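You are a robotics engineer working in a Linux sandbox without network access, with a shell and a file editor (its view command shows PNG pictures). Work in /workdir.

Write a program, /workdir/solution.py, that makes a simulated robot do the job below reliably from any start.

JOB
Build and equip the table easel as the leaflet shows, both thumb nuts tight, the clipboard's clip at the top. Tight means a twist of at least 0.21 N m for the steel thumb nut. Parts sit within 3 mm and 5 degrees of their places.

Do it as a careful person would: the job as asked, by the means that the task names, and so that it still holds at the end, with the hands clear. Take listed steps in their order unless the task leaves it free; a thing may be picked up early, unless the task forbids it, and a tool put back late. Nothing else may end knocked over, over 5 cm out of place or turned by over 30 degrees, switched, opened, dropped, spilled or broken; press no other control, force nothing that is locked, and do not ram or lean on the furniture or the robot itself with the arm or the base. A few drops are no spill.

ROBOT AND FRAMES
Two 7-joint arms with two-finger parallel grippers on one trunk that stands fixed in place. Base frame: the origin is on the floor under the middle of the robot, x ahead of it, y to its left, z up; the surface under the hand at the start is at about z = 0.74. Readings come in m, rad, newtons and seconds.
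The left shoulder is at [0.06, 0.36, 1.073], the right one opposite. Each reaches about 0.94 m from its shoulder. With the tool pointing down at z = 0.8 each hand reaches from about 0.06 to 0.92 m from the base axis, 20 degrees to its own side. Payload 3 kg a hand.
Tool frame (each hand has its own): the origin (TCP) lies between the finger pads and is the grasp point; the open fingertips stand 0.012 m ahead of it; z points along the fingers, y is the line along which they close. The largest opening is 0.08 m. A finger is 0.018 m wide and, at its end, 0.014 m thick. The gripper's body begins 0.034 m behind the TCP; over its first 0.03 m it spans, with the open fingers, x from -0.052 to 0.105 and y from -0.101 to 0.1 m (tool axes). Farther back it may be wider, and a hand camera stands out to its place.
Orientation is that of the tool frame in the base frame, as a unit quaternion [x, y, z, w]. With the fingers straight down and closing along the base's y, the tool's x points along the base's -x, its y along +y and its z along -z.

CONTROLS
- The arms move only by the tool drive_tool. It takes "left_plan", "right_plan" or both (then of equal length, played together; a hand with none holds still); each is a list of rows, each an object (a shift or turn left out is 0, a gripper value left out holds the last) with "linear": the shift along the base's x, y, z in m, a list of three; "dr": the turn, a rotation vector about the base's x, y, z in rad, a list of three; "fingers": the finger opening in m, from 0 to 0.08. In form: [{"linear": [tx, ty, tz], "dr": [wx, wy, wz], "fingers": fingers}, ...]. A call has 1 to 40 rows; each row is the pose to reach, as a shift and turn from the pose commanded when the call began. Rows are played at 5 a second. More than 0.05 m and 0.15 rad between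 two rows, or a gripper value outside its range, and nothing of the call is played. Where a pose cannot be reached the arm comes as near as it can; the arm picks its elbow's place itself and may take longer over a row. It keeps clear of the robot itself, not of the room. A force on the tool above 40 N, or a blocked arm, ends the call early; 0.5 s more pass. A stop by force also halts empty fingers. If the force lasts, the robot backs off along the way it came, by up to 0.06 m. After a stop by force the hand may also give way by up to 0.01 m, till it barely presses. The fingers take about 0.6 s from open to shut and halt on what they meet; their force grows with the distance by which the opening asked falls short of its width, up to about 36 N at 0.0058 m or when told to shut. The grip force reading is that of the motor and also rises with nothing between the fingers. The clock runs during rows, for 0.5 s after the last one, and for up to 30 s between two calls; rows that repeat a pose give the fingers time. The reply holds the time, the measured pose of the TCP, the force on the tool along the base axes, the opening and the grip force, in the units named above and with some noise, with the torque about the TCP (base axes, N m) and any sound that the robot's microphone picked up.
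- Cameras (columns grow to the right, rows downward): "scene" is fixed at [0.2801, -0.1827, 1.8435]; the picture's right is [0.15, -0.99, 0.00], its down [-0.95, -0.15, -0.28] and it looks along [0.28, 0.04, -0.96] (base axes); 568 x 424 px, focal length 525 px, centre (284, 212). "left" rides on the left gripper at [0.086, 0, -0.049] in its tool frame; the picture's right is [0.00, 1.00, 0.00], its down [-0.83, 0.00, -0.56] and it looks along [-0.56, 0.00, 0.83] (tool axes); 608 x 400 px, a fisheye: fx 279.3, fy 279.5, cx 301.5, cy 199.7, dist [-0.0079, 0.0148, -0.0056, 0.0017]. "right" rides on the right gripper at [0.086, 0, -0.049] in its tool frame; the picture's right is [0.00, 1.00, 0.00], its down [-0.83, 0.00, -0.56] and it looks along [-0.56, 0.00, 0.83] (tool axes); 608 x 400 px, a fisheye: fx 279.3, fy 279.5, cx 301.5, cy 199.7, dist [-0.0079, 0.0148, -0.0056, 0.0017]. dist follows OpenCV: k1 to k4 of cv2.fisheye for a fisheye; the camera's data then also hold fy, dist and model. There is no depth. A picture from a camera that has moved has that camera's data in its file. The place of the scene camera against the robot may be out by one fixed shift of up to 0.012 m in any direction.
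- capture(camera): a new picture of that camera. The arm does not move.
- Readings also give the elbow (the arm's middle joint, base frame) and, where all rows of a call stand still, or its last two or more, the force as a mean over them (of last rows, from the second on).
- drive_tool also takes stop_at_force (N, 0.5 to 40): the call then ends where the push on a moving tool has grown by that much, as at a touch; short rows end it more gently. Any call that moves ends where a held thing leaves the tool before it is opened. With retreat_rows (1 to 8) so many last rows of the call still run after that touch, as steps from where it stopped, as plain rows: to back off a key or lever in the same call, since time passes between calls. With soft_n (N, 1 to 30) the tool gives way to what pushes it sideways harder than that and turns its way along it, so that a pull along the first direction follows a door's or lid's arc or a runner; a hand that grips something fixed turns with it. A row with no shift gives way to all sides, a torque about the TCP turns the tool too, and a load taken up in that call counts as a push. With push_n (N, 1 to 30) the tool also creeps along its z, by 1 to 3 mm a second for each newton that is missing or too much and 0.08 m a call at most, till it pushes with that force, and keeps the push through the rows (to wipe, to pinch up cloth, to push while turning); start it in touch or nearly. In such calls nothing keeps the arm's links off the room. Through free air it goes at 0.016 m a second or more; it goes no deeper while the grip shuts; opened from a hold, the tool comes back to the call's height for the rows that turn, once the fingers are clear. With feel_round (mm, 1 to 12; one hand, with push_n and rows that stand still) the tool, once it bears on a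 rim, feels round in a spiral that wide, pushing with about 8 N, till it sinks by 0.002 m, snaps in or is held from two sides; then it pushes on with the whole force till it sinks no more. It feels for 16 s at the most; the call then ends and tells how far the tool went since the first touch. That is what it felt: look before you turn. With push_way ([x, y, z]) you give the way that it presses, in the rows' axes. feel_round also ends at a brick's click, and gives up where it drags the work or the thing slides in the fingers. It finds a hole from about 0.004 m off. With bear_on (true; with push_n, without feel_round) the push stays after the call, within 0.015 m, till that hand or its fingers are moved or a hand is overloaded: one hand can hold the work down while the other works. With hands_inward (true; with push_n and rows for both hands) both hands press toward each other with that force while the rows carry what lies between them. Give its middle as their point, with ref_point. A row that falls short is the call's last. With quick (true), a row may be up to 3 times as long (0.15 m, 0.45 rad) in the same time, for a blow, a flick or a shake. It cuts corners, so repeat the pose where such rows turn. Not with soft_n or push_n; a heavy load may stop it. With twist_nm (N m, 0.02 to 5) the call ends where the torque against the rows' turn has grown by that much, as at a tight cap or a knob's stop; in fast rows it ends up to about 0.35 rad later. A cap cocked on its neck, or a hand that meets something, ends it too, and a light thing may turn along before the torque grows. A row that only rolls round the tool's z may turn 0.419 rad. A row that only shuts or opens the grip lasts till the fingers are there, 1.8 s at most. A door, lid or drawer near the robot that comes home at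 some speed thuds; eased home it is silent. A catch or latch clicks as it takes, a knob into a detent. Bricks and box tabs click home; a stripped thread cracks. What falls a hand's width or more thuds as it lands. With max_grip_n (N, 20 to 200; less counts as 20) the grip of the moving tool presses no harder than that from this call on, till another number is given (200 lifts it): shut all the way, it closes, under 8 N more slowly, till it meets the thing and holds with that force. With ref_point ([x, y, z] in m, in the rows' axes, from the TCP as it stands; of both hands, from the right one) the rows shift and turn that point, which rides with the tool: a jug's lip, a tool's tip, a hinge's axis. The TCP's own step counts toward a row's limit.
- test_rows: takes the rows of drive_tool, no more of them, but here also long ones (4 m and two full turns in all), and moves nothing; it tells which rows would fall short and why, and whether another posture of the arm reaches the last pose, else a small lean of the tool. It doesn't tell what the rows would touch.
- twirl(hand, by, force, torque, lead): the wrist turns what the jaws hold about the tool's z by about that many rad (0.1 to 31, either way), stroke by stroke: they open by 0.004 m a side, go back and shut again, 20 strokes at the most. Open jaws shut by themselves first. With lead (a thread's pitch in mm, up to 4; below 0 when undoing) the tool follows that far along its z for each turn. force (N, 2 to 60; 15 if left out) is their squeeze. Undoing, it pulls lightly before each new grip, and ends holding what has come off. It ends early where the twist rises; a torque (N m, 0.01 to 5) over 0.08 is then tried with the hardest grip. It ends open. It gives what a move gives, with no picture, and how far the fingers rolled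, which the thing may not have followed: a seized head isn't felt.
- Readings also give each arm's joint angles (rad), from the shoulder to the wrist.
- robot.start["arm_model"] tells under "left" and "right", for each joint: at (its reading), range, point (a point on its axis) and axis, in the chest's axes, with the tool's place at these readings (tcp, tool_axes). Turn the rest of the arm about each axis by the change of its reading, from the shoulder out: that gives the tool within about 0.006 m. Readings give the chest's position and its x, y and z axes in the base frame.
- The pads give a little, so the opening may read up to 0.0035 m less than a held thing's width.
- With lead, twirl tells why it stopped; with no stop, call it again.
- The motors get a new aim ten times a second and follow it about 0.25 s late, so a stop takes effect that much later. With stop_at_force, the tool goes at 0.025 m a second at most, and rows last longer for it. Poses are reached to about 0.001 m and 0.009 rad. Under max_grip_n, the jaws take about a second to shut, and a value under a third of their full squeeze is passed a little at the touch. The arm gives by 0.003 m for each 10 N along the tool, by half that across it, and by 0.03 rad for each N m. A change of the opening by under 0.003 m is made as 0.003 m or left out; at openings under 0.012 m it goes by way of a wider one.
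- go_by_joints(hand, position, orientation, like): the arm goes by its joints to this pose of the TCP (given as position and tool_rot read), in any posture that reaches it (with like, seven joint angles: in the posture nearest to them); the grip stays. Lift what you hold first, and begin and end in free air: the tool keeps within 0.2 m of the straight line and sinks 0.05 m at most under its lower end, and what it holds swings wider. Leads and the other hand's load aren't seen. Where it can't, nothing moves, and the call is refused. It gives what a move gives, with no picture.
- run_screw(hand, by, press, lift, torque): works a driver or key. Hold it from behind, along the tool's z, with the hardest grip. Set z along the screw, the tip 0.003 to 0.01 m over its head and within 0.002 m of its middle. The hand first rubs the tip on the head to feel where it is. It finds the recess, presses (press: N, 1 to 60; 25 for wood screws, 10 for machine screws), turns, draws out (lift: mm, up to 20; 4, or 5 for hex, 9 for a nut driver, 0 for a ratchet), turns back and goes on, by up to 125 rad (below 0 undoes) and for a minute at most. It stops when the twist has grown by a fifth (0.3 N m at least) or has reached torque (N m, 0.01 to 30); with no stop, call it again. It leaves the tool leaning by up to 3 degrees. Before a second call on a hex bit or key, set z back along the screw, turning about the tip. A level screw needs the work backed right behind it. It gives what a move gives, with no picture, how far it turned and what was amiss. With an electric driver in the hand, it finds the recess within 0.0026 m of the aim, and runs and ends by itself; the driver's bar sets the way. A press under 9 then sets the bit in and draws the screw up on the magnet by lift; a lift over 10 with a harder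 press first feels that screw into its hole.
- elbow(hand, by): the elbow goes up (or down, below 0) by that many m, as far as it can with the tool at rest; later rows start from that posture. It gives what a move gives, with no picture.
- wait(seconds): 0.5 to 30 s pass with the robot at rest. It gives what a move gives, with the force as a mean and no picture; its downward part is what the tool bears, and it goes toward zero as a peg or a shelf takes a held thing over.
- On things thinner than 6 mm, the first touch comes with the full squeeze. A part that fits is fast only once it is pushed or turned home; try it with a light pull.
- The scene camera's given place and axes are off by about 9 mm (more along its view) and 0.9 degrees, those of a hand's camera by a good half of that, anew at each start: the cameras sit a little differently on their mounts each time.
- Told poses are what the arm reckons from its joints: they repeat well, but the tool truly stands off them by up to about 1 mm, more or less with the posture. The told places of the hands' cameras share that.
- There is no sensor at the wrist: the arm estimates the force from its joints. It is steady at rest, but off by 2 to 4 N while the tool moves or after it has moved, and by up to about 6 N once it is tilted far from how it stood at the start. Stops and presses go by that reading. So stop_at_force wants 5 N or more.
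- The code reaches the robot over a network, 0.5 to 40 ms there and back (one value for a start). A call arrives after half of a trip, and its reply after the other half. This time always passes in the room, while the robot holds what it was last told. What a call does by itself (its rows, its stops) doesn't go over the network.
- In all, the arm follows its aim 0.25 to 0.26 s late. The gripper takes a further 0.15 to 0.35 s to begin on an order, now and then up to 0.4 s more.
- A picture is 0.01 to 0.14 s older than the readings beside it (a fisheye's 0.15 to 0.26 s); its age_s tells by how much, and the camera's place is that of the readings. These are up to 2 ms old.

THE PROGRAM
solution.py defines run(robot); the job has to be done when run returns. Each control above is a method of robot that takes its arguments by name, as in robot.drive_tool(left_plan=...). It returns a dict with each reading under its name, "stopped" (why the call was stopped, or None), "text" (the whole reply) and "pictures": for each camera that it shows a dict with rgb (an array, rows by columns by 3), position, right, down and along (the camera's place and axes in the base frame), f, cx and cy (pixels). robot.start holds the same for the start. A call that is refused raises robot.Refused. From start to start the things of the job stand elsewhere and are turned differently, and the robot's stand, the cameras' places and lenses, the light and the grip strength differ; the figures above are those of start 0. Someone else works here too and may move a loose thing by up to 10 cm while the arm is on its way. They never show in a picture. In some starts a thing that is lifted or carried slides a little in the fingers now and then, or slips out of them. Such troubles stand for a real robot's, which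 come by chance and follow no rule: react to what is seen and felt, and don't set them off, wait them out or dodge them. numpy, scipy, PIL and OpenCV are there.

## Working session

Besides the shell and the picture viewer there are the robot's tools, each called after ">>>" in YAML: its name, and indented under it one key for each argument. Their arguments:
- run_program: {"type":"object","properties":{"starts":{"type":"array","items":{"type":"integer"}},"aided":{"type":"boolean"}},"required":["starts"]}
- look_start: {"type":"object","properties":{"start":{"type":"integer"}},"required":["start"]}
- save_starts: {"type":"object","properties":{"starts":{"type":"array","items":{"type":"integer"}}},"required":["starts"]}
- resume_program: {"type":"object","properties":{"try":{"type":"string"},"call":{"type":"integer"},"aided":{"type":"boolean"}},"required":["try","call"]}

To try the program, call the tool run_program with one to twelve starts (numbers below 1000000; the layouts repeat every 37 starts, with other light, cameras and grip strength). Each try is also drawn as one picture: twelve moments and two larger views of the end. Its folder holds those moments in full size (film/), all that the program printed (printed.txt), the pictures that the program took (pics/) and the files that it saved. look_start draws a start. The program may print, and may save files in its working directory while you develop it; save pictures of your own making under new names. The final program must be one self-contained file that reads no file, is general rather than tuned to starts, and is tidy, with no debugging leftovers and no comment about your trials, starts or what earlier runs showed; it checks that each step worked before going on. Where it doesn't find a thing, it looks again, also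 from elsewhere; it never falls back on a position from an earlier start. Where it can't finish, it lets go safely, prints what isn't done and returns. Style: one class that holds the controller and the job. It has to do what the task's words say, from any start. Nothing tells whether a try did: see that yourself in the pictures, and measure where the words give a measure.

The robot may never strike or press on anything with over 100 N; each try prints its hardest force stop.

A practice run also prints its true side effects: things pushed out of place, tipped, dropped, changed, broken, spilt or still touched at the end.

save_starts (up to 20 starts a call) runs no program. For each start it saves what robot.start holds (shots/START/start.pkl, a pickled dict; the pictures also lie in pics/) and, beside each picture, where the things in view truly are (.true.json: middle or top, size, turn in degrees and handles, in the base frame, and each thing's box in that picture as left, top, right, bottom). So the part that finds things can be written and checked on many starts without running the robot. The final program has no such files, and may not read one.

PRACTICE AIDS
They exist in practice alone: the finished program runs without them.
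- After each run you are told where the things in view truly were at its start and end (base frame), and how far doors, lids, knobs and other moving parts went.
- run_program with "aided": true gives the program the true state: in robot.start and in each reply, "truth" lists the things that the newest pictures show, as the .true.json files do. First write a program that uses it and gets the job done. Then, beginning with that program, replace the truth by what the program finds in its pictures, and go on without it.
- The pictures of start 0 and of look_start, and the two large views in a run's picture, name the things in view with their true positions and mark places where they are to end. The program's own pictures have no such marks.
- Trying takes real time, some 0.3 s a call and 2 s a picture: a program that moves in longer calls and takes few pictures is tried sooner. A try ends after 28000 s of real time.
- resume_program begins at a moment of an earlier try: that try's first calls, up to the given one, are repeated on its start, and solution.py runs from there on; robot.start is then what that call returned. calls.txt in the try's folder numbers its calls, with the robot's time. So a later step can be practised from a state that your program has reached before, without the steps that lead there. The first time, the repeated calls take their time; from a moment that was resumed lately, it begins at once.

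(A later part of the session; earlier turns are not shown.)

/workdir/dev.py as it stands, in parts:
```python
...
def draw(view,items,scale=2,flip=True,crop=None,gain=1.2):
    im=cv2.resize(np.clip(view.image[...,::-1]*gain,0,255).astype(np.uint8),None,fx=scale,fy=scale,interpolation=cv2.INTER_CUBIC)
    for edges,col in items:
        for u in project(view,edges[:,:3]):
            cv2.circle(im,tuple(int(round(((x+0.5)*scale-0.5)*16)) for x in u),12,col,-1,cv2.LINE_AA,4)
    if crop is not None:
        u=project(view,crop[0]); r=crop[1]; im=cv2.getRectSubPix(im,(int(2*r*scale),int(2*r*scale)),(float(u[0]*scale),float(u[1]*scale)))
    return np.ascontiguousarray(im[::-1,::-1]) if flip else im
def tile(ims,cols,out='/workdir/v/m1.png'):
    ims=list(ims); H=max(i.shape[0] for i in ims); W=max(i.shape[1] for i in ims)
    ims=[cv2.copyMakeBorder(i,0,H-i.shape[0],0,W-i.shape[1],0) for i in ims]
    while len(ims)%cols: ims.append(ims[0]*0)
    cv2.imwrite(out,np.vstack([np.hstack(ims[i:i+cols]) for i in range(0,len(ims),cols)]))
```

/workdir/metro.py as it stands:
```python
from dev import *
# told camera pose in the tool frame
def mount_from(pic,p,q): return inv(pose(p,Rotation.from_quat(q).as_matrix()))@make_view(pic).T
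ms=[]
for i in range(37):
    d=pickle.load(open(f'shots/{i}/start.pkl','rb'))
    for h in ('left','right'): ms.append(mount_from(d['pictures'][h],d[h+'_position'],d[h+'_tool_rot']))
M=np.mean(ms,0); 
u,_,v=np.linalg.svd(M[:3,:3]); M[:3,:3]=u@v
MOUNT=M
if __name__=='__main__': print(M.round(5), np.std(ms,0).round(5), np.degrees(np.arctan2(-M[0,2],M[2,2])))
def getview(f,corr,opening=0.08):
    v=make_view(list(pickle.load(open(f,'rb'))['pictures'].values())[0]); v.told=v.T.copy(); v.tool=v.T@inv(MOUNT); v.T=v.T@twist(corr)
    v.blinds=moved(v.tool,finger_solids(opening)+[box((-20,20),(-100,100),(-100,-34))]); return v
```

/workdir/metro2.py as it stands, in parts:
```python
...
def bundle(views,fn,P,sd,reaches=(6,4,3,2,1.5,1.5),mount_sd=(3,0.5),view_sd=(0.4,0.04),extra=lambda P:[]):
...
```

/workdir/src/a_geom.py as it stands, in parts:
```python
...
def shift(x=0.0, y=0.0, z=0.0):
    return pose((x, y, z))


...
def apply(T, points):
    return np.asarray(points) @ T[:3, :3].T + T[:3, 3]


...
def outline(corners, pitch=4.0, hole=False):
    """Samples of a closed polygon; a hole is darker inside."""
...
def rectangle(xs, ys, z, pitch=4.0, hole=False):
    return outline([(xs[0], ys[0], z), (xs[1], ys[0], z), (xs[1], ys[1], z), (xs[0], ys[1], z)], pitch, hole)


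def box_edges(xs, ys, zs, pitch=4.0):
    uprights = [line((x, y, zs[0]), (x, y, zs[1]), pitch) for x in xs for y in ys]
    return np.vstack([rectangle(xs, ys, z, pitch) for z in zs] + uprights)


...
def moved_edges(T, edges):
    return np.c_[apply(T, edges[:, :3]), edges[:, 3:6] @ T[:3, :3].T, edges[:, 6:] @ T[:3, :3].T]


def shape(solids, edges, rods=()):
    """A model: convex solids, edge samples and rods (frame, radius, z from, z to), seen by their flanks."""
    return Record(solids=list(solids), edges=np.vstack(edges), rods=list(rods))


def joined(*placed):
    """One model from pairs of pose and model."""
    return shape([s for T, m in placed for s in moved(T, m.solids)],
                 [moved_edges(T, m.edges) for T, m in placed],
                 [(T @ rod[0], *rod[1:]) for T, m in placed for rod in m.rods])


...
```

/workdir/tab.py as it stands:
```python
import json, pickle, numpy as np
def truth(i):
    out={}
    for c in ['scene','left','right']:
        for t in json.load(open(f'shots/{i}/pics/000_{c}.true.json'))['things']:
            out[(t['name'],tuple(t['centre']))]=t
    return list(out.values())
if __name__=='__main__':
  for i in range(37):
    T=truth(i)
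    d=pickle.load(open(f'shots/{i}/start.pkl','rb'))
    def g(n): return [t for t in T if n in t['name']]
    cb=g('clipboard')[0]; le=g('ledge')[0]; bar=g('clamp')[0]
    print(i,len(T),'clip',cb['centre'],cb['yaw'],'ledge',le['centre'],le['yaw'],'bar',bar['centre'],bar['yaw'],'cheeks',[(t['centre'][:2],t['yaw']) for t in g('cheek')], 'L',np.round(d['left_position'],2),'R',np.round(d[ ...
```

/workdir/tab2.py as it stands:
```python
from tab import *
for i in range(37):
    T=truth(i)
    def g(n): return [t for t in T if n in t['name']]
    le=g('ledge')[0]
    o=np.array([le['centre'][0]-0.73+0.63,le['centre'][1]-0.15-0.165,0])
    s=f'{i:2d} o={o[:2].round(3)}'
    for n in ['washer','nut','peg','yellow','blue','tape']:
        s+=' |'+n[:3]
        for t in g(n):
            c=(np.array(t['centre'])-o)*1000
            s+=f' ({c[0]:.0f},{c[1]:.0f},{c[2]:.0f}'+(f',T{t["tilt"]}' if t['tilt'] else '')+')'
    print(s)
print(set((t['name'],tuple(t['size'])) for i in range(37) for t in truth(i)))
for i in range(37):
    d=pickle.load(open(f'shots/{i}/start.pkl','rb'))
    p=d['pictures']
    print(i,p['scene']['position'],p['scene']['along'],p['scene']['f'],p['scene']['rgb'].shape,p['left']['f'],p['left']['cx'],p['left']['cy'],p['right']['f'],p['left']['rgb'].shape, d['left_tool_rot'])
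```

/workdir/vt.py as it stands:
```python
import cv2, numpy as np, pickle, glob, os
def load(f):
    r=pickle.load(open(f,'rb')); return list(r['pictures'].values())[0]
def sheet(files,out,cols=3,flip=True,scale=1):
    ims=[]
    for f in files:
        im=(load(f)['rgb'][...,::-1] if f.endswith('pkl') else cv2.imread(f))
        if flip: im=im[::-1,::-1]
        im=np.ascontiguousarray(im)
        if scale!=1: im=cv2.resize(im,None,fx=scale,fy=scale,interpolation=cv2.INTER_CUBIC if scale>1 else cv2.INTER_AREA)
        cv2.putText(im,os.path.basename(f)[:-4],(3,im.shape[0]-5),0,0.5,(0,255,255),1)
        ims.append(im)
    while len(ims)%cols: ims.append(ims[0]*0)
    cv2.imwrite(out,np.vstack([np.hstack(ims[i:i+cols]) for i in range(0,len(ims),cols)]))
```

```bash
cd /workdir; ls v runs/008_start0 | head -80; python -c "
from vt import *
sheet([f'shots/{i}/pics/000_scene.png' for i in (1,8,9,14,16,31)],'v/s.png',cols=3,flip=False)
"; python tab2.py | head -80
```

```text
runs/008_start0:
calls.txt
film
film.png
pics
printed.txt
right00.pkl
right01.pkl
right02.pkl
right03.pkl
right04.pkl
right05.pkl
right06.pkl
right07.pkl
right08.pkl
right09.pkl
right10.pkl
right11.pkl
right12.pkl
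right13.pkl
right14.pkl
right15.pkl
solution.py

v:
m1.png
m2.png
m3.png
r0.png
s0.png
 0 o=[ 0.63  -0.165] |was (8,247,751) (-188,32,751) |nut (-144,136,757) (-175,-32,757) |peg (-53,-194,763) (-117,-181,763) |yel (-192,315,772) |blu (-89,465,769,T16) |tap (-146,220,758)
 1 o=[ 0.78  -0.115] |was (-161,92,751) (-52,296,751) |nut (-175,30,757) (-225,-106,750,T14) |peg (-143,-132,763) (-51,-225,763) |yel (-151,326,772) |blu (-228,399,769,T19) |tap (-165,225,758)
 2 o=[ 0.78  -0.115] |was (-175,145,751) (-158,68,751) |nut (-175,30,757) (-183,-52,757) |peg (-119,-199,763) (-189,-263,763) |yel (-165,317,772) |blu (-224,421,770,T24) |tap (-180,213,758)
 3 o=[ 0.78  -0.015] |was (3,292,751) (-197,177,751) |nut (-175,30,757) (-208,-20,757) |peg (-60,-245,763) (-201,-264,763) |yel (-165,317,772) |blu (-199,414,772) |tap (-139,232,758)
 4 o=[ 0.58  -0.115] |was (-145,133,751) (-192,161,751) |nut (-175,30,757) (-160,-22,757) |peg (-207,-215,763) (-128,-207,763) |yel (-165,317,772) |blu (-92,459,770,T24) |tap (-163,247,758)
 5 o=[ 0.68  -0.065] |was (-142,238,751) (-197,110,751) |nut (-175,30,757) (-166,-23,757) |peg (-210,-140,763) (-200,-212,763) |yel (-165,317,772) |blu (-164,464,769,T17) |tap (-199,220,758)
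 6 o=[ 0.78  -0.015] |was (-116,192,751) (-51,222,751) |nut (-197,34,757) (-175,-32,757) |peg (-25,-186,763) (-146,-183,763) |yel (-146,302,772) |blu (-185,417,772) |tap (-197,218,758)
 7 o=[ 0.78  -0.115] |was (-99,218,751) (-200,86,751) |nut (-175,30,757) (-192,-48,757) |peg (-19,-188,763) (-206,-276,763) |yel (-153,324,772) |blu (-116,464,769,T18) |tap (-165,225,758)
 8 o=[ 0.73  -0.115] |was (-63,240,751) (-181,157,751) |nut (-175,30,757) (-175,-32,757) |peg (-191,-246,763) (-203,-182,763) |yel (-143,321,772) |blu (-119,439,772) |tap (-165,225,758)
 9 o=[ 0.68  -0.115] |was (-165,144,751) (-186,74,751) |nut (-175,30,757) (-231,-40,753,T90) |peg (-180,-105,768) (24,-200,763) |yel (-165,317,772) |blu (-155,434,772) |tap (-171,211,758)
10 o=[ 0.63  -0.165] |was (7,188,751) (-85,189,751) |nut (-176,89,757) (-207,-63,757) |peg (27,-197,763) (-209,-121,763) |yel (-155,304,772) |blu (-165,405,772) |tap (-184,186,758)
11 o=[ 0.73  -0.015] |was (1,334,751) (-113,200,751) |nut (-197,15,757) (-175,-32,757) |peg (-117,-261,763) (-162,-144,768,T1) |yel (-165,317,772) |blu (-228,419,769,T18) |tap (-165,225,758)
12 o=[ 0.68  -0.115] |was (11,400,751) (-180,127,751) |nut (-177,17,757) (-162,-70,757) |peg (-133,-230,763) (-145,-124,763) |yel (-167,302,772) |blu (-196,446,772) |tap (-165,225,758)
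13 o=[ 0.68  -0.115] |was (-175,145,751) (-93,205,751) |nut (-193,45,757) (-225,-91,750,T14) |peg (-156,-159,763) (-200,-244,763) |yel (-189,319,772) |blu (-199,464,769,T18) |tap (-165,225,758)
14 o=[ 0.83  -0.165] |was (-110,397,751) (-175,90,751) |nut (-175,30,757) (-208,-50,757) |peg (-157,-117,763) (-186,-226,763) |yel (-165,317,772) |blu (-206,416,772) |tap (-156,235,758)
15 o=[ 0.73  -0.215] |was (-179,131,751) (-112,324,751) |nut (-178,14,757) (-230,-56,753,T90) |peg (-179,-187,763) (-113,-188,763) |yel (-194,325,772) |blu (-192,419,772) |tap (-173,250,758)
16 o=[ 0.73  -0.115] |was (-175,145,751) (-175,90,751) |nut (-191,30,757) (-226,-17,751,T33) |peg (-102,-184,763) (-146,-132,756,T90) |yel (-165,317,772) |blu (-164,464,769,T18) |tap (-158,215,758)
17 o=[ 0.68  -0.065] |was (-158,163,751) (-161,-14,751) |nut (-179,42,757) (-223,-78,752,T53) |peg (-206,-285,763) (-175,-188,763) |yel (-191,338,772) |blu (-86,447,772) |tap (-191,238,758)
18 o=[ 0.78  -0.165] |was (-109,217,751) (-175,90,751) |nut (-175,30,757) (-163,-64,757) |peg (-162,-137,768) (-51,-238,763) |yel (-165,317,772) |blu (-165,405,772) |tap (-165,225,758)
19 o=[ 0.78  -0.165] |was (-178,26,751) (-49,226,751) |nut (-165,86,757) (-162,-40,757) |peg (-56,-213,763) (41,-183,763) |yel (-183,306,772) |blu (-107,462,769,T19) |tap (-147,217,758)
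20 o=[ 0.68  -0.165] |was (61,306,751) (-199,151,751) |nut (-175,30,757) (-198,-41,757) |peg (-161,-145,768,T4) (11,-194,763) |yel (-151,302,772) |blu (-138,410,772) |tap (-165,225,758)
21 o=[ 0.83  -0.015] |was (-190,128,751) (-175,90,751) |nut (-175,30,757) (-214,-102,757) |peg (-154,-145,763) (-57,-227,763) |yel (-180,326,772) |blu (-202,427,772) |tap (-179,216,758)
22 o=[ 0.78  -0.165] |was (-71,199,751) (-179,98,751) |nut (-175,30,757) (-194,-34,757) |peg (-118,-261,763) (-180,-155,768) |yel (-165,317,772) |blu (-198,407,772) |tap (-143,210,758)
23 o=[ 0.78  -0.215] |was (-195,88,751) (-109,240,751) |nut (-175,30,757) (-204,-19,757) |peg (-192,-262,763) (-158,-132,763) |yel (-165,317,772) |blu (-168,439,772) |tap (-165,225,758)
24 o=[ 0.68  -0.115] |was (-149,199,751) (13,338,751) |nut (-175,30,757) (-175,-32,757) |peg (-121,-208,763) (-37,-186,763) |yel (-198,301,772) |blu (-197,402,772) |tap (-180,90,758)
25 o=[ 0.83  -0.165] |was (-63,234,751) (-158,121,751) |nut (-175,30,757) (-223,-15,752,T52) |peg (-13,-202,763) (-194,-207,763) |yel (-168,343,772) |blu (-202,441,772) |tap (-165,225,758)
26 o=[ 0.68  -0.115] |was (-198,303,751) (-169,124,751) |nut (-175,30,757) (-213,-25,757) |peg (-34,-198,763) (-150,-179,763) |yel (-176,365,772) |blu (-179,439,772) |tap (-165,225,758)
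27 o=[ 0.68  -0.015] |was (1,289,751) (-180,161,751) |nut (-159,28,757) (-194,-72,757) |peg (-207,-203,763) (-192,-248,763) |yel (-165,317,772) |blu (-195,432,772) |tap (-194,245,758)
28 o=[ 0.78  -0.115] |was (-66,193,751) (-160,194,751) |nut (-175,30,757) (-172,-68,757) |peg (-199,-251,763) (-117,-188,763) |yel (-142,358,772) |blu (-176,465,768,T16) |tap (-156,251,758)
29 o=[ 0.78  -0.115] |was (-175,145,751) (-175,90,751) |nut (-175,30,757) (-175,-32,757) |peg (-89,-182,763) (-55,-222,763) |yel (-170,307,772) |blu (-147,442,772) |tap (-165,225,758)
30 o=[ 0.63  -0.065] |was (-145,131,751) (-189,81,751) |nut (-175,30,757) (-223,-115,752,T53) |peg (-117,-182,763) (-132,-224,763) |yel (-142,301,772) |blu (-225,380,770,T22) |tap (-165,225,758)
31 o=[ 0.68  -0.165] |was (-140,353,751) (-63,189,751) |nut (-159,72,757) (-186,-67,757) |peg (-203,-199,763) (-52,-212,763) |yel (176,366,763) |blu (-149,428,772) |tap (-173,287,758)
32 o=[ 0.68  -0.065] |was (-163,129,751) (1,247,751) |nut (-175,30,757) (-214,-29,757) |peg (22,-187,763) (66,-201,763) |yel (-182,301,772) |blu (-186,416,772) |tap (-165,225,758)
33 o=[ 0.73  -0.215] |was (-161,125,751) (10,315,751) |nut (-196,75,757) (-175,-32,757) |peg (99,-200,763) (-209,-249,763) |yel (-165,317,772) |blu (-229,419,769,T18) |tap (-165,225,758)
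34 o=[ 0.68  -0.115] |was (-183,376,751) (-175,90,751) |nut (-175,30,757) (-175,-32,757) |peg (-119,-264,763) (-54,-203,763) |yel (-141,301,772) |blu (-225,435,770,T21) |tap (-165,225,758)
35 o=[ 0.73  -0.065] |was (-191,86,751) (-80,187,751) |nut (-158,27,757) (-160,-59,757) |peg (-61,-215,763) (10,-202,763) |yel (-153,302,772) |blu (-224,435,770,T23) |tap (-155,218,758)
36 o=[ 0.68  -0.115] |was (-175,145,751) (-94,194,751) |nut (-167,94,757) (-213,-63,757) |peg (-122,-229,763) (-145,-161,763) |yel (-170,296,772) |blu (-109,443,772) |tap (-191,206,758)
{('black clamp bar', (0.17, 0.024, 0.012)), ('blue water cup', (0.05, 0.05, 0.046)), ('red stop peg', (0.014, 0.014, 0.028)), ('lipped easel ledge', (0.24, 0.032, 0.028)), ('green low-tack tape', (0.054, 0.054, 0.019)), ('sketch clipboard', (0.19, 0.14, 0.024)), ('easel cheek', (0.012, 0.22, 0.095)), ('steel thumb nut', (0.028, 0.028, 0.016)), ('yellow water cup', (0.05, 0.05, 0.046)), ('easel slat', (0.24, 0.028, 0.01)), ('nylon washer', (0.022, 0.022, 0.005))}
0 [ 0.2801 -0.1827  1.8435] [ 0.2762  0.0424 -0.9602] 525.4 (424, 568, 3) 279.3 301.5 199.7 279.3 (400, 608, 3) [0.0, 1.0, 0.0, 0.001]
1 [0.4764 0.1983 1.7782] [ 0.215  -0.2605 -0.9412] 456.5 (424, 568, 3) 279.3 301.5 199.7 279.3 (400, 608, 3) [0.0, 1.0, 0.0, 0.0]
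2 [ 0.494  -0.3429  1.8269] [ 0.1444  0.1994 -0.9692] 410.8 (424, 568, 3) 279.3 301.5 199.7 279.3 (400, 608, 3) [0.0, 1.0, 0.0, 0.0]
3 [ 0.4036 -0.1478  1.8342] [ 0.2805  0.145  -0.9488] 535.9 (424, 568, 3) 279.3 301.5 199.7 279.3 (400, 608, 3) [-0.002, 1.0, -0.001, -0.001]
4 [0.2373 0.0779 1.8326] [ 0.2034 -0.1353 -0.9697] 446.9 (424, 568, 3) 279.3 301.5 199.7 279.3 (400, 608, 3) [0.0, 1.0, 0.0, 0.0]
5 [0.3911 0.0583 1.8673] [ 0.1272 -0.0641 -0.9898] 457.0 (424, 568, 3) 279.3 301.5 199.7 279.3 (400, 608, 3) [0.0, 1.0, 0.0, 0.0]
6 [0.4614 0.0128 1.8601] [ 0.1532 -0.0231 -0.9879] 505.1 (424, 568, 3) 279.3 301.5 199.7 279.3 (400, 608, 3) [-0.001, 1.0, 0.0, -0.001]
7 [ 0.476  -0.0705  1.8683] [ 0.1743 -0.0188 -0.9845] 519.8 (424, 568, 3) 279.3 301.5 199.7 279.3 (400, 608, 3) [0.0, 1.0, 0.0, 0.0]
8 [0.3014 0.8114 1.8052] [ 0.2545 -0.6175 -0.7443] 582.5 (424, 568, 3) 279.3 301.5 199.7 279.3 (400, 608, 3) [-0.001, 1.0, 0.0, 0.0]
9 [ 0.1834 -0.1676  1.7882] [ 0.3952  0.0585 -0.9167] 535.9 (424, 568, 3) 279.3 301.5 199.7 279.3 (400, 608, 3) [0.001, 1.0, 0.0, 0.0]
10 [ 0.1579 -0.1984  2.1725] [ 0.2481  0.02   -0.9685] 582.5 (424, 568, 3) 279.3 301.5 199.7 279.3 (400, 608, 3) [0.0, 1.0, 0.0, 0.0]
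11 [ 0.4149 -0.2836  1.8086] [ 0.1951  0.2611 -0.9454] 453.5 (424, 568, 3) 279.3 301.5 199.7 279.3 (400, 608, 3) [-0.001, 1.0, 0.0, 0.0]
12 [0.3165 0.7739 1.2146] [ 0.2831 -0.8444 -0.4548] 566.7 (424, 568, 3) 279.3 301.5 199.7 279.3 (400, 608, 3) [-0.002, 1.0, 0.0, 0.0]
13 [ 0.3178 -0.1859  1.8559] [ 0.3032  0.0962 -0.9481] 548.5 (424, 568, 3) 279.3 301.5 199.7 279.3 (400, 608, 3) [0.0, 1.0, 0.0, 0.0]
14 [ 0.4889 -0.435   1.798 ] [ 0.2152  0.2482 -0.9445] 439.7 (424, 568, 3) 279.3 301.5 199.7 279.3 (400, 608, 3) [0.0, 1.0, 0.001, -0.001]
15 [ 0.2101 -0.3588  2.1414] [ 0.3152  0.113  -0.9423] 582.5 (424, 568, 3) 279.3 301.5 199.7 279.3 (400, 608, 3) [0.001, 1.0, 0.0, 0.0]
16 [ 0.264  -0.4136  2.1388] [ 0.2782  0.2117 -0.9369] 582.5 (424, 568, 3) 279.3 301.5 199.7 279.3 (400, 608, 3) [0.0, 1.0, 0.0, -0.001]
17 [ 0.3454 -0.1071  1.8588] [ 0.2226  0.0462 -0.9738] 552.0 (424, 568, 3) 279.3 301.5 199.7 279.3 (400, 608, 3) [0.0, 1.0, 0.0, 0.0]
18 [0.5002 0.099  1.8023] [ 0.1997 -0.1475 -0.9687] 450.5 (424, 568, 3) 279.3 301.5 199.7 279.3 (400, 608, 3) [-0.001, 1.0, 0.001, 0.0]
19 [0.4608 0.0443 1.8389] [ 0.212  -0.1489 -0.9659] 500.6 (424, 568, 3) 279.3 301.5 199.7 279.3 (400, 608, 3) [-0.002, 1.0, -0.001, 0.0]
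20 [ 0.2097 -0.2487  1.7769] [ 0.4154  0.1143 -0.9024] 511.8 (424, 568, 3) 279.3 301.5 199.7 279.3 (400, 608, 3) [0.0, 1.0, 0.0, 0.0]
21 [ 0.4943 -0.2492  1.8177] [ 0.2237  0.2306 -0.947 ] 489.7 (424, 568, 3) 279.3 301.5 199.7 279.3 (400, 608, 3) [0.0, 1.0, 0.0, 0.0]
22 [ 0.4587 -0.3234  1.8258] [ 0.1984  0.16   -0.967 ] 496.6 (424, 568, 3) 279.3 301.5 199.7 279.3 (400, 608, 3) [-0.003, 1.0, -0.002, -0.001]
23 [ 0.5247 -0.3869  1.8357] [ 0.1488  0.1671 -0.9746] 472.8 (424, 568, 3) 279.3 301.5 199.7 279.3 (400, 608, 3) [0.0, 1.0, 0.0, 0.0]
24 [ 0.3292 -0.1967  1.8221] [ 0.2875  0.124  -0.9497] 512.9 (424, 568, 3) 279.3 301.5 199.7 279.3 (400, 608, 3) [0.0, 1.0, 0.0, 0.0]
25 [ 0.4626 -0.0668  1.8429] [ 0.2349 -0.0332 -0.9715] 526.6 (424, 568, 3) 279.3 301.5 199.7 279.3 (400, 608, 3) [0.001, 1.0, 0.0, 0.001]
26 [ 0.3467 -0.1242  1.8462] [ 0.2265  0.026  -0.9737] 529.9 (424, 568, 3) 279.3 301.5 199.7 279.3 (400, 608, 3) [0.001, 1.0, 0.0, 0.0]
27 [ 0.3593 -0.1815  1.8417] [ 0.2011  0.1789 -0.9631] 518.8 (424, 568, 3) 279.3 301.5 199.7 279.3 (400, 608, 3) [0.0, 1.0, 0.0, 0.0]
28 [ 0.405  -0.1058  1.852 ] [ 0.2659  0.0226 -0.9637] 517.9 (424, 568, 3) 279.3 301.5 199.7 279.3 (400, 608, 3) [0.0, 1.0, 0.0, 0.0]
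29 [ 0.3322 -0.2735  1.7898] [ 0.3528  0.1595 -0.922 ] 543.9 (424, 568, 3) 279.3 301.5 199.7 279.3 (400, 608, 3) [-0.001, 1.0, 0.0, 0.0]
30 [ 0.3677 -0.112   1.8397] [ 0.2127  0.0865 -0.9733] 519.7 (424, 568, 3) 279.3 301.5 199.7 279.3 (400, 608, 3) [0.0, 1.0, 0.0, 0.0]
31 [ 0.3613 -0.3276  1.8135] [ 0.1869  0.1911 -0.9636] 478.9 (424, 568, 3) 279.3 301.5 199.7 279.3 (400, 608, 3) [0.0, 1.0, 0.0, 0.0]
32 [ 0.2123 -0.2626  2.1455] [ 0.2908  0.1587 -0.9435] 582.5 (424, 568, 3) 279.3 301.5 199.7 279.3 (400, 608, 3) [0.0, 1.0, -0.001, 0.0]
33 [ 0.0672 -0.102   2.1197] [ 0.3956 -0.0776 -0.9152] 582.5 (424, 568, 3) 279.3 301.5 199.7 279.3 (400, 608, 3) [-0.001, 1.0, 0.0, 0.0]
34 [ 0.3484 -0.1191  1.8461] [ 0.2095  0.0019 -0.9778] 550.9 (424, 568, 3) 279.3 301.5 199.7 279.3 (400, 608, 3) [-0.001, 1.0, 0.0, 0.0]
35 [ 0.2341 -0.184   2.1526] [ 0.3265  0.1184 -0.9377] 582.5 (424, 568, 3) 279.3 301.5 199.7 279.3 (400, 608, 3) [0.0, 1.0, 0.0, 0.0]
36 [ 0.3534 -0.1762  1.8537] [ 0.2371  0.0643 -0.9694] 559.3 (424, 568, 3) 279.3 301.5 199.7 279.3 (400, 608, 3) [0.0, 1.0, 0.0, 0.0]
```

View /workdir/v/s.png

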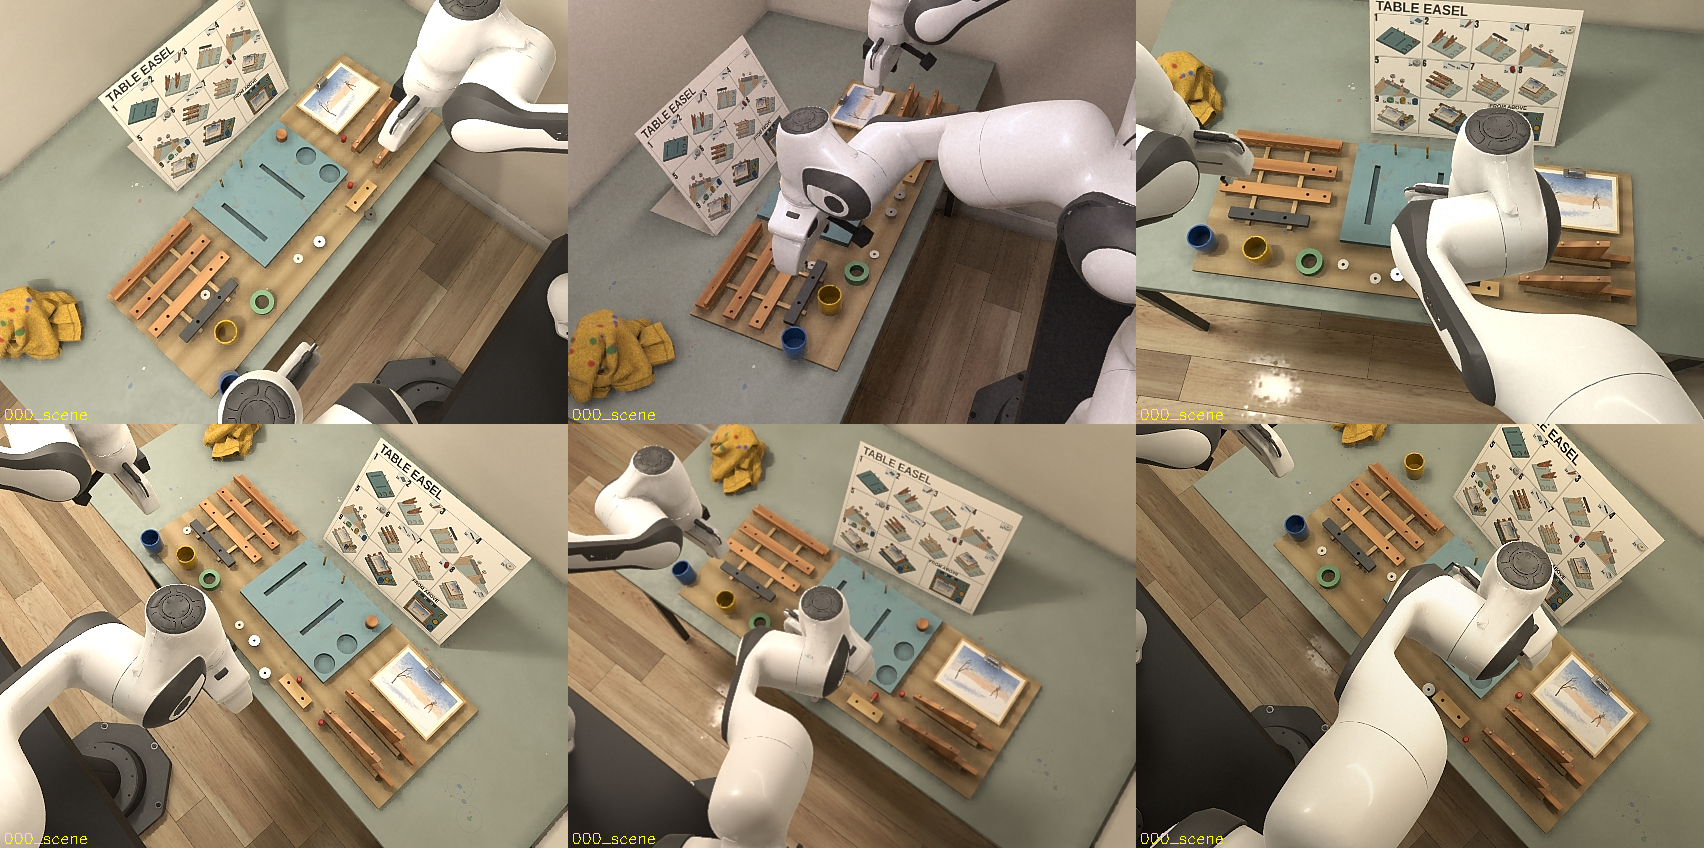

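```bash
cd /workdir; python -c "
from vt import *
sheet([f'runs/008_start0/right{i:02d}.pkl' for i in (10,11,12,13,14,15)],'v/s.png',cols=3,flip=True)
"; sed -n 30,70p runs/008_start0/solution.py; python - <<'E'
import pickle
d=pickle.load(open('/workdir/shots/0/start.pkl','rb'))
print(d.keys()); print(d['arm_model']); print(d['text'])
E
```

```text
        return r
def run(robot):
    b=B(robot)
    k=[0]
    def go(h,p,R=None,**kw):
        r=b.go(h,p,R,**kw)
        e=np.linalg.norm(np.array(r[h+'_position'])-b.p[h])
        print(np.round(b.p[h],3),r[h+'_position'],r[h+'_joint angles'],r[h+'_elbow'])
        if e>0.003:
            print('   ',r['text'].split('chest axes')[1].split('\n')[1:], list(r.keys())[17:]); b.sync(h)
        return r
    def view(h,target,dist,yaw,tilt,f=None,up=0.90):
        R=rz(D(yaw))@ry(D(tilt))@DOWN
        along=R@np.array([-0.563,0,0.826])
        cam=np.array(target)-dist*along
        p=cam-R@np.array([0.086,0,-0.049])
        up=max(b.p[h][2],p[2],up)
        if b.p[h][2]<up-0.001: go(h,[*b.p[h][:2],up])
        if p[2]<up-0.001: go(h,[*p[:2],up],R)
        r=go(h,p,R,hold=2,f=f)
        b.snap(h,f'{h}{k[0]:02d}'); k[0]+=1
    b.go('left',[0.45,0.55,1.05])
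    view('right',[0.455,-0.197,0.757],0.12,0,-15)
    view('right',[0.455,-0.197,0.757],0.14,0,-35)
    view('right',[0.455,-0.133,0.757],0.13,0,-25)
    view('right',[0.513,-0.346,0.763],0.17,-10,-30)
    view('right',[0.54,-0.35,0.763],0.15,-60,-10)
    go('right',b.p['right']+[0,0,0.08])
    b.last=r=robot.go_by_joints(hand='right',position=[0.6,-0.4,0.98],orientation=[0,1,0,0],like=[0,0.1,0,2.2,0,0.8,0]); b.sync('right'); print(r['text'])
    view('right',[0.73,-0.485,0.775],0.12,0,0)
    view('right',[0.73,-0.485,0.775],0.13,70,-20)
    view('right',[0.73,-0.485,0.775],0.13,-70,-20)
    view('right',[0.67,-0.56,0.765],0.17,90,-25,up=0.95)
    view('right',[0.728,-0.092,0.80],0.13,0,-25,up=0.95)
    for y,z,x in ((-0.20,0.80,0.80),(-0.06,0.80,0.80),(-0.05,0.89,0.855),(-0.17,0.89,0.855),(0.05,0.82,0.81)):
        view('right',[x,y,z],0.15,0,-20)
    view('right',[0.82,-0.20,0.85],0.30,60,-10,up=1.0)
dict_keys(['stopped', 'text', 'time_s', 'left_position', 'left_tool_rot', 'left_wrist_force', 'left_moment', 'left_gripper_width', 'left_finger_force', 'left_joint angles', 'left_elbow', 'right_position', 'right_tool_rot', 'right_wrist_force', 'right_moment', 'right_gripper_width', 'right_finger_force', 'right_joint angles', 'right_elbow', 'chest position', 'chest axes', 'pictures', 'arm_model'])
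{'left': {'at': [0.09896, 0.02723, 0.05166, 2.23612, -0.00244, 0.8772, 0.15219], 'range': [[-2.86234, 2.86234], [-1.72788, 1.72788], [-2.86234, 2.86234], [0.10472, 3.03687], [-2.86234, 2.86234], [-0.57596, 3.12414], [-3.64774, 2.07694]], 'point': [[0.06, 0.36, 0.0], [0.06, 0.36, 0.0], [0.0686, 0.3591, 0.3159], [0.1501, 0.3468, 0.3136], [0.4943, 0.2942, 0.1319], [0.4943, 0.2942, 0.1319], [0.5814, 0.2809, 0.025]], 'axis': [[0.0, 0.0, -1.0], [0.0988, 0.9951, 0.0], [-0.0271, 0.0027, -0.9996], [0.1501, 0.9887, -0.0014], [-0.7607, 0.1164, 0.6386], [0.1516, 0.9884, 0.0004], [-0.0011, -0.0003, 1.0]], 'slides': [False, False, False, False, False, False, False], 'tcp': [0.5815, 0.281, -0.075], 'tool_axes': [[-1.0, 0.0, -0.0011], [0.0, 1.0, 0.0003], [0.0011, 0.0003, -1.0]]}, 'right': {'at': [0.25517, -0.06161, 0.08447, 2.31972, 0.00593, 0.88244, 0.33231], 'range': [[-2.86234, 2.86234], [-1.72788, 1.72788], [-2.86234, 2.86234], [0.10472, 3.03687], [-2.86234, 2.86234], [-0.57596, 3.12414], [-3.64774, 2.07694]], 'point': [[0.06, -0.36, 0.0], [0.06, -0.36, 0.0], [0.0411, -0.3649, 0.3154], [0.1188, -0.3375, 0.3205], [0.4483, -0.2221, 0.1405], [0.4483, -0.2221, 0.1405], [0.5315, -0.1932, 0.0336]], 'axis': [[0.0, 0.0, 1.0], [-0.2524, 0.9676, 0.0], [-0.0597, -0.0156, 0.9981], [-0.333, 0.9429, -0.0052], [0.7298, 0.2542, -0.6346], [-0.3294, 0.9442, -0.0006], [0.001, -0.0003, -1.0]], 'slides': [False, False, False, False, False, False, False], 'tcp': [0.5316, -0.1932, -0.0664], 'tool_axes': [[-1.0, -0.0034, -0.001], [-0.0034, 1.0, -0.0003], [0.001, -0.0003, -1.0]]}}
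time_s: 0.0
left_position: [0.5813, 0.2814, 0.9981]
left_tool_rot: [0.0, 1.0, 0.0, 0.001]
left_wrist_force: [0.0, 0.0, 0.0]
left_moment: [0.0, 0.0, 0.0]
left_gripper_width: 0.08
left_finger_force: 0.0
left_joint angles: [0.099, 0.028, 0.052, 2.236, -0.002, 0.878, 0.152]
left_elbow: [0.1502, 0.3469, 1.3871]
right_position: [0.5316, -0.1928, 1.0064]
right_tool_rot: [-0.002, 1.0, 0.0, 0.001]
right_wrist_force: [0.0, 0.0, 0.0]
right_moment: [0.0, 0.0, 0.0]
right_gripper_width: 0.08
right_finger_force: 0.0
right_joint angles: [0.255, -0.061, 0.084, 2.32, 0.005, 0.883, 0.332]
right_elbow: [0.119, -0.3369, 1.393]
chest position: [0.0, 0.0001, 1.0729]
chest axes: [[1.0, 0.0004, 0.0], [-0.0004, 1.0, 0.0], [0.0, 0.0, 1.0]]
```

View /workdir/v/s.png

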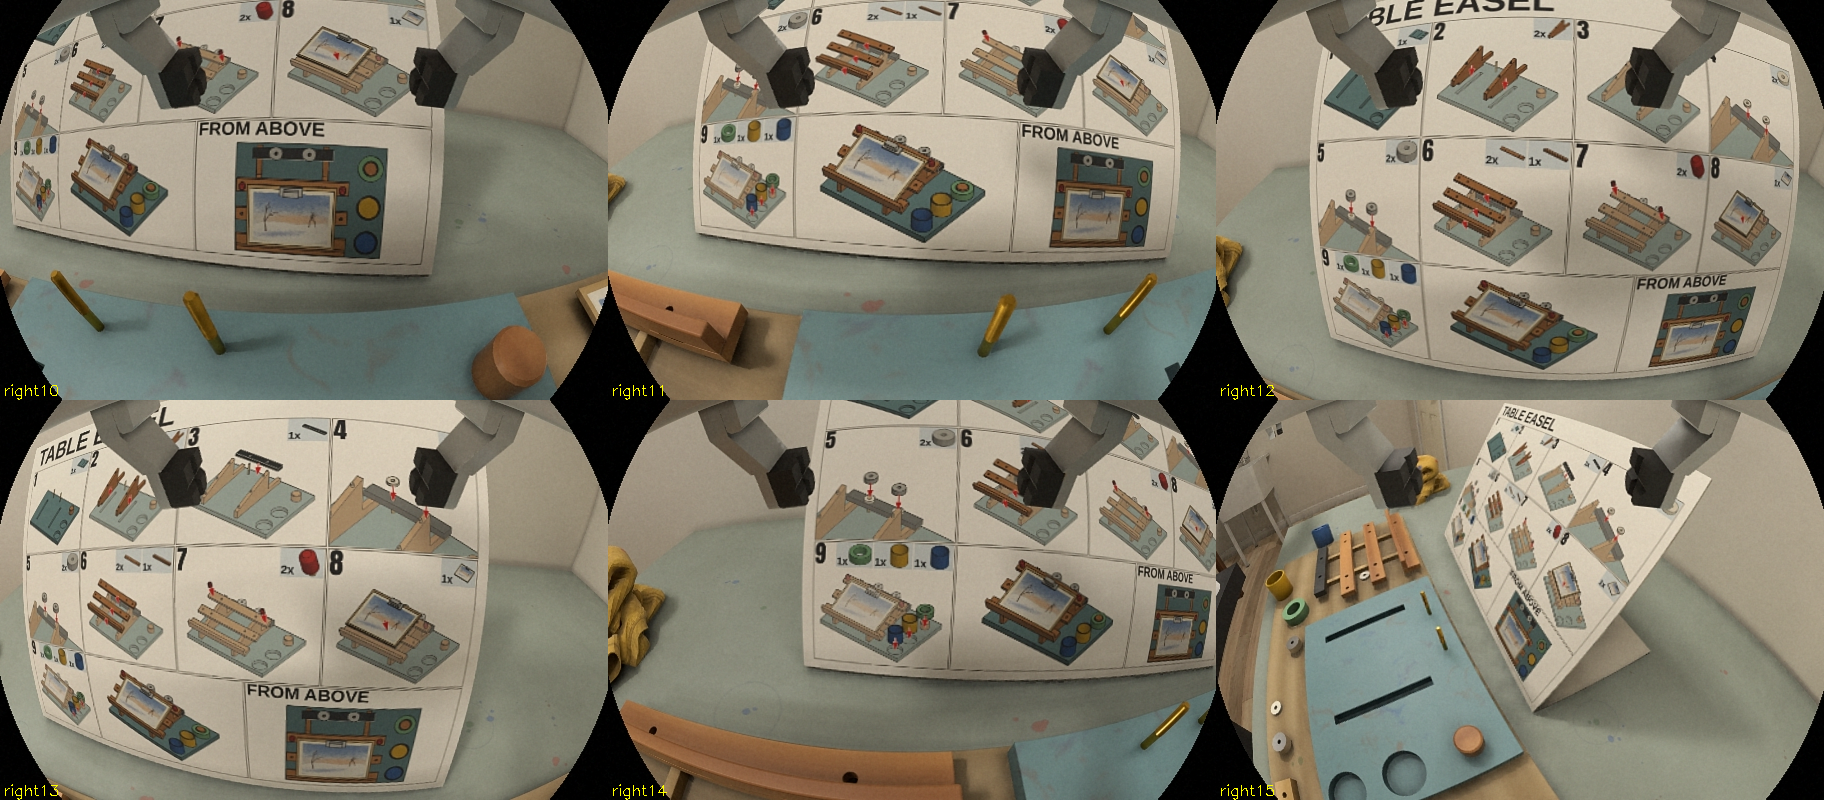

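```bash
cd /workdir; python -c "
from vt import *
sheet([f'runs/008_start0/right{i:02d}.pkl' for i in (3,4,5,6,7,8)],'v/s.png',cols=3,flip=True)
"; cat orth.py; cat runs/006_start1/solution.py | sed -n 30,80p
```

```text
from cam import *
C=pickle.load(open('corr0.pkl','rb'))
def L(n): 
    h='left' if n>=22 else 'right'
    return load(f'runs/004_start0/{h}{n:02d}.pkl',C[h])
def grid(im,a0,a1,b0,b1,step):
    im=np.ascontiguousarray(im[...,::-1]); H,W=im.shape[:2]; ov=im.copy()
    for v in np.arange(np.ceil(min(a0,a1)/step)*step,max(a0,a1),step):
        x=int(round((v-a0)/(a1-a0)*W)); cv2.line(ov,(x,0),(x,H),(255,255,0),1); cv2.putText(im,f'{v*1000:.0f}',(x+1,10),0,0.35,(0,255,255),1); cv2.putText(ov,f'{v*1000:.0f}',(x+1,10),0,0.35,(0,255,255),1)
    for v in np.arange(np.ceil(min(b0,b1)/step)*step,max(b0,b1),step):
        y=int(round((v-b0)/(b1-b0)*H)); cv2.line(ov,(0,y),(W,y),(255,255,0),1); cv2.putText(im,f'{v*1000:.0f}',(1,y-2),0,0.35,(0,255,255),1); cv2.putText(ov,f'{v*1000:.0f}',(1,y-2),0,0.35,(0,255,255),1)
    return cv2.addWeighted(im,0.75,ov,0.25,0)
def top(c,x0,x1,y0,y1,z,s=0.00025,step=0.01,g=1.0):
    im=c.plane([x1,y1,z],[0,-s,0],[-s,0,0],int(round((y1-y0)/s)),int(round((x1-x0)/s)))
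    return grid(cv2.convertScaleAbs(im,alpha=g),y1,y0,x1,x0,step)
def sidex(c,x,y0,y1,z0,z1,s=0.00025,step=0.01,g=1.0):
    im=c.plane([x,y1,z1],[0,-s,0],[0,0,-s],int(round((y1-y0)/s)),int(round((z1-z0)/s)))
    return grid(cv2.convertScaleAbs(im,alpha=g),y1,y0,z1,z0,step)
def sidey(c,y,x0,x1,z0,z1,s=0.00025,step=0.01,g=1.0):
    im=c.plane([x0,y,z1],[s,0,0],[0,0,-s],int(round((x1-x0)/s)),int(round((z1-z0)/s)))
    return grid(cv2.convertScaleAbs(im,alpha=g),x0,x1,z1,z0,step)
        return r
def run(robot):
    b=B(robot)
    le=[t for t in robot.start['truth'] if 'ledge' in t['name']]
    K=np.array(le[0]['centre'])-[0.105,0.275,0.008]; print(K)
    def show(tag,h='right'):
        r=b.last; print(tag,np.round(np.array(r[h+'_position'])-K,4),r[h+'_wrist_force'],r[h+'_gripper_width'],r[h+'_finger_force'],r['stopped'])
    b.go('left',[0.45,0.55,1.05])
    b.go('right',K+[-0.077,-0.164,0.08],DOWN,f=0.0,hold=3); show('above')
    b.snap('right','a0')
    b.go('right',K+[-0.077,-0.164,0.02],hold=3); show('above')
    b.go('right',K+[-0.077,-0.164,-0.01],step=0.002,stop_at_force=6); show('floor')
    print(b.last['text'])
    b.go('right',b.p['right']+[0,0,0.003],hold=3); show('up')
    b.go('right',b.p['right']+[-0.04,0,0],step=0.002,stop_at_force=15); show('pull')
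    b.go('right',K+[-0.077,-0.164,b.p['right'][2]-K[2]],hold=3); show('back')
    b.go('right',K+[-0.077,-0.164,0.08],hold=3); show('above')
    b.snap('right','a1')
    for nm,p in (('plate',[-0.077,0,0.02]),('mat',[-0.14,0.0,0.005])):
        b.go('right',K+[p[0],p[1],0.05],hold=1)
        b.go('right',K+p,hold=3); show('above')
        b.go('right',K+p+[0,0,-0.02],step=0.001,stop_at_force=6); show(nm)
        b.last=robot.wait(seconds=0.5); show(nm)
        b.go('right',K+[p[0],p[1],0.05],hold=1)
```

View /workdir/v/s.png

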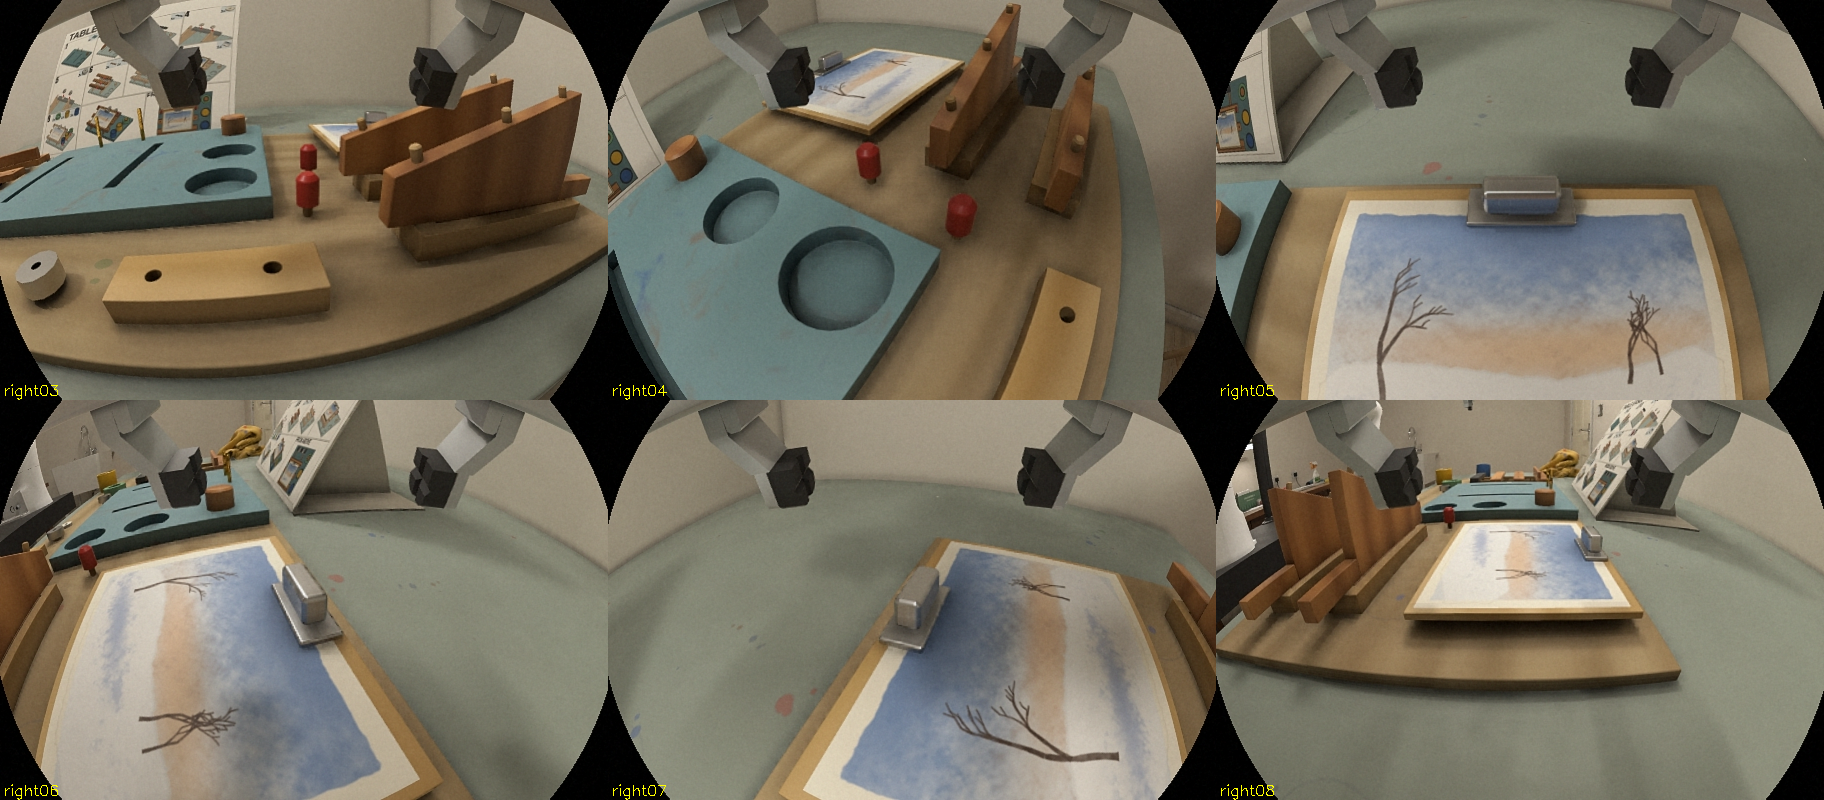

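```bash
cd /workdir; cat > m_clip.py <<'E'
from metro2 import *
C=pickle.load(open('corr1.pkl','rb'))
def V(run,n,h='right'):
    v=getview(f'runs/{run:03d}_start0/{h}{n:02d}.pkl',C[h]); v.hand=h; return v
def things(p):
    top=p.bh
    paper=np.vstack([outline([(p.qx0,-p.qy,top),(p.qx1,-p.qy,top),(p.qx1,p.qy,top),(p.qx0,p.qy,top)],6.1,True)]); paper[:,6:]*=-1
    cb=shape([box((-70,70),(-95,95),(0,top)),box((p.hx0,p.hx1),(-p.hy,p.hy),(p.kh,p.hh)),box((p.kx0,p.kx1),(-p.ky,p.ky),(0,p.kh))],[rectangle((-p.bx,p.bx),(-p.by,p.by),top,6.1),rectangle((-p.bx,p.bx),(-p.by,p.by),0,6.1),paper,rectangle((p.kx0,p.kx1),(-p.ky,p.ky),p.kh,3.1),box_edges((p.hx0,p.hx1),(-p.hy,p.hy),(p.kh,p.hh),3.1)])
    return joined((shift(p.BX*MM,p.BY*MM,p.Z*MM),cb))
P=dict(Z=759,BX=670,BY=-485,bh=5,bx=70,by=95,qx0=-65,qx1=64,qy=90,kx0=48,kx1=68,ky=24,kh=8,hx0=53,hx1=63,hy=16,hh=24)
vs=[V(4,n) for n in (13,15,16,19,20,21)]+[V(8,n) for n in (4,5,6,7,8)]
dm,P=bundle(vs,things,P,dict(Z=0.3,bh=0.7,bx=0.1,by=0.1),reaches=(4,3,2,2,1.5,1.5),mount_sd=(0.2,0.02),view_sd=(0.7,0.05))
ims=[draw(vs[i],[(vs[i].e,(0,255,0))],1.5) for i in (3,7,8,10)]
tile(ims,2)
E
python m_clip.py
cat > t2.py <<'E'
from metro2 import *
C=pickle.load(open('corr1.pkl','rb'))
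ims=[]
for f,h in (('runs/008_start0/right05.pkl','right'),('runs/004_start0/left23.pkl','left')):
  v=getview(f,C[h])
  for s in (1,-1):
    e=box_edges((-8.75,8.75),(s*40,s*54),(-6,12.3),2)
    e=moved_edges(v.tool,e)
    ims.append(draw(v,[(e,(0,255,0))],7,crop=(apply(v.tool,[0,s*0.047,0]),55),gain=2.0))
tile(ims,2,'v/m2.png')
E
python t2.py
```

```text
median resid 0.23235144466161728
Z=758.75(0.22), BX=670.86(0.25), BY=-483.64(0.26), bh=4.73(0.08), bx=69.90(0.06), by=95.00(0.08), qx0=-65.45(0.07), qx1=63.43(0.06), qy=90.48(0.08), kx0=48.87(0.07), kx1=68.18(0.09), ky=24.00(0.06), kh=7.82(0.11), hx0=53.77(0.07), hx1=62.79(0.09), hy=14.38(0.07), hh=23.46(0.12)
right [ 0.35 -0.03 -0.12] [-0.02  0.02 -0.01]
view err [0.41 0.41 0.27 0.02 0.02 0.02]
```

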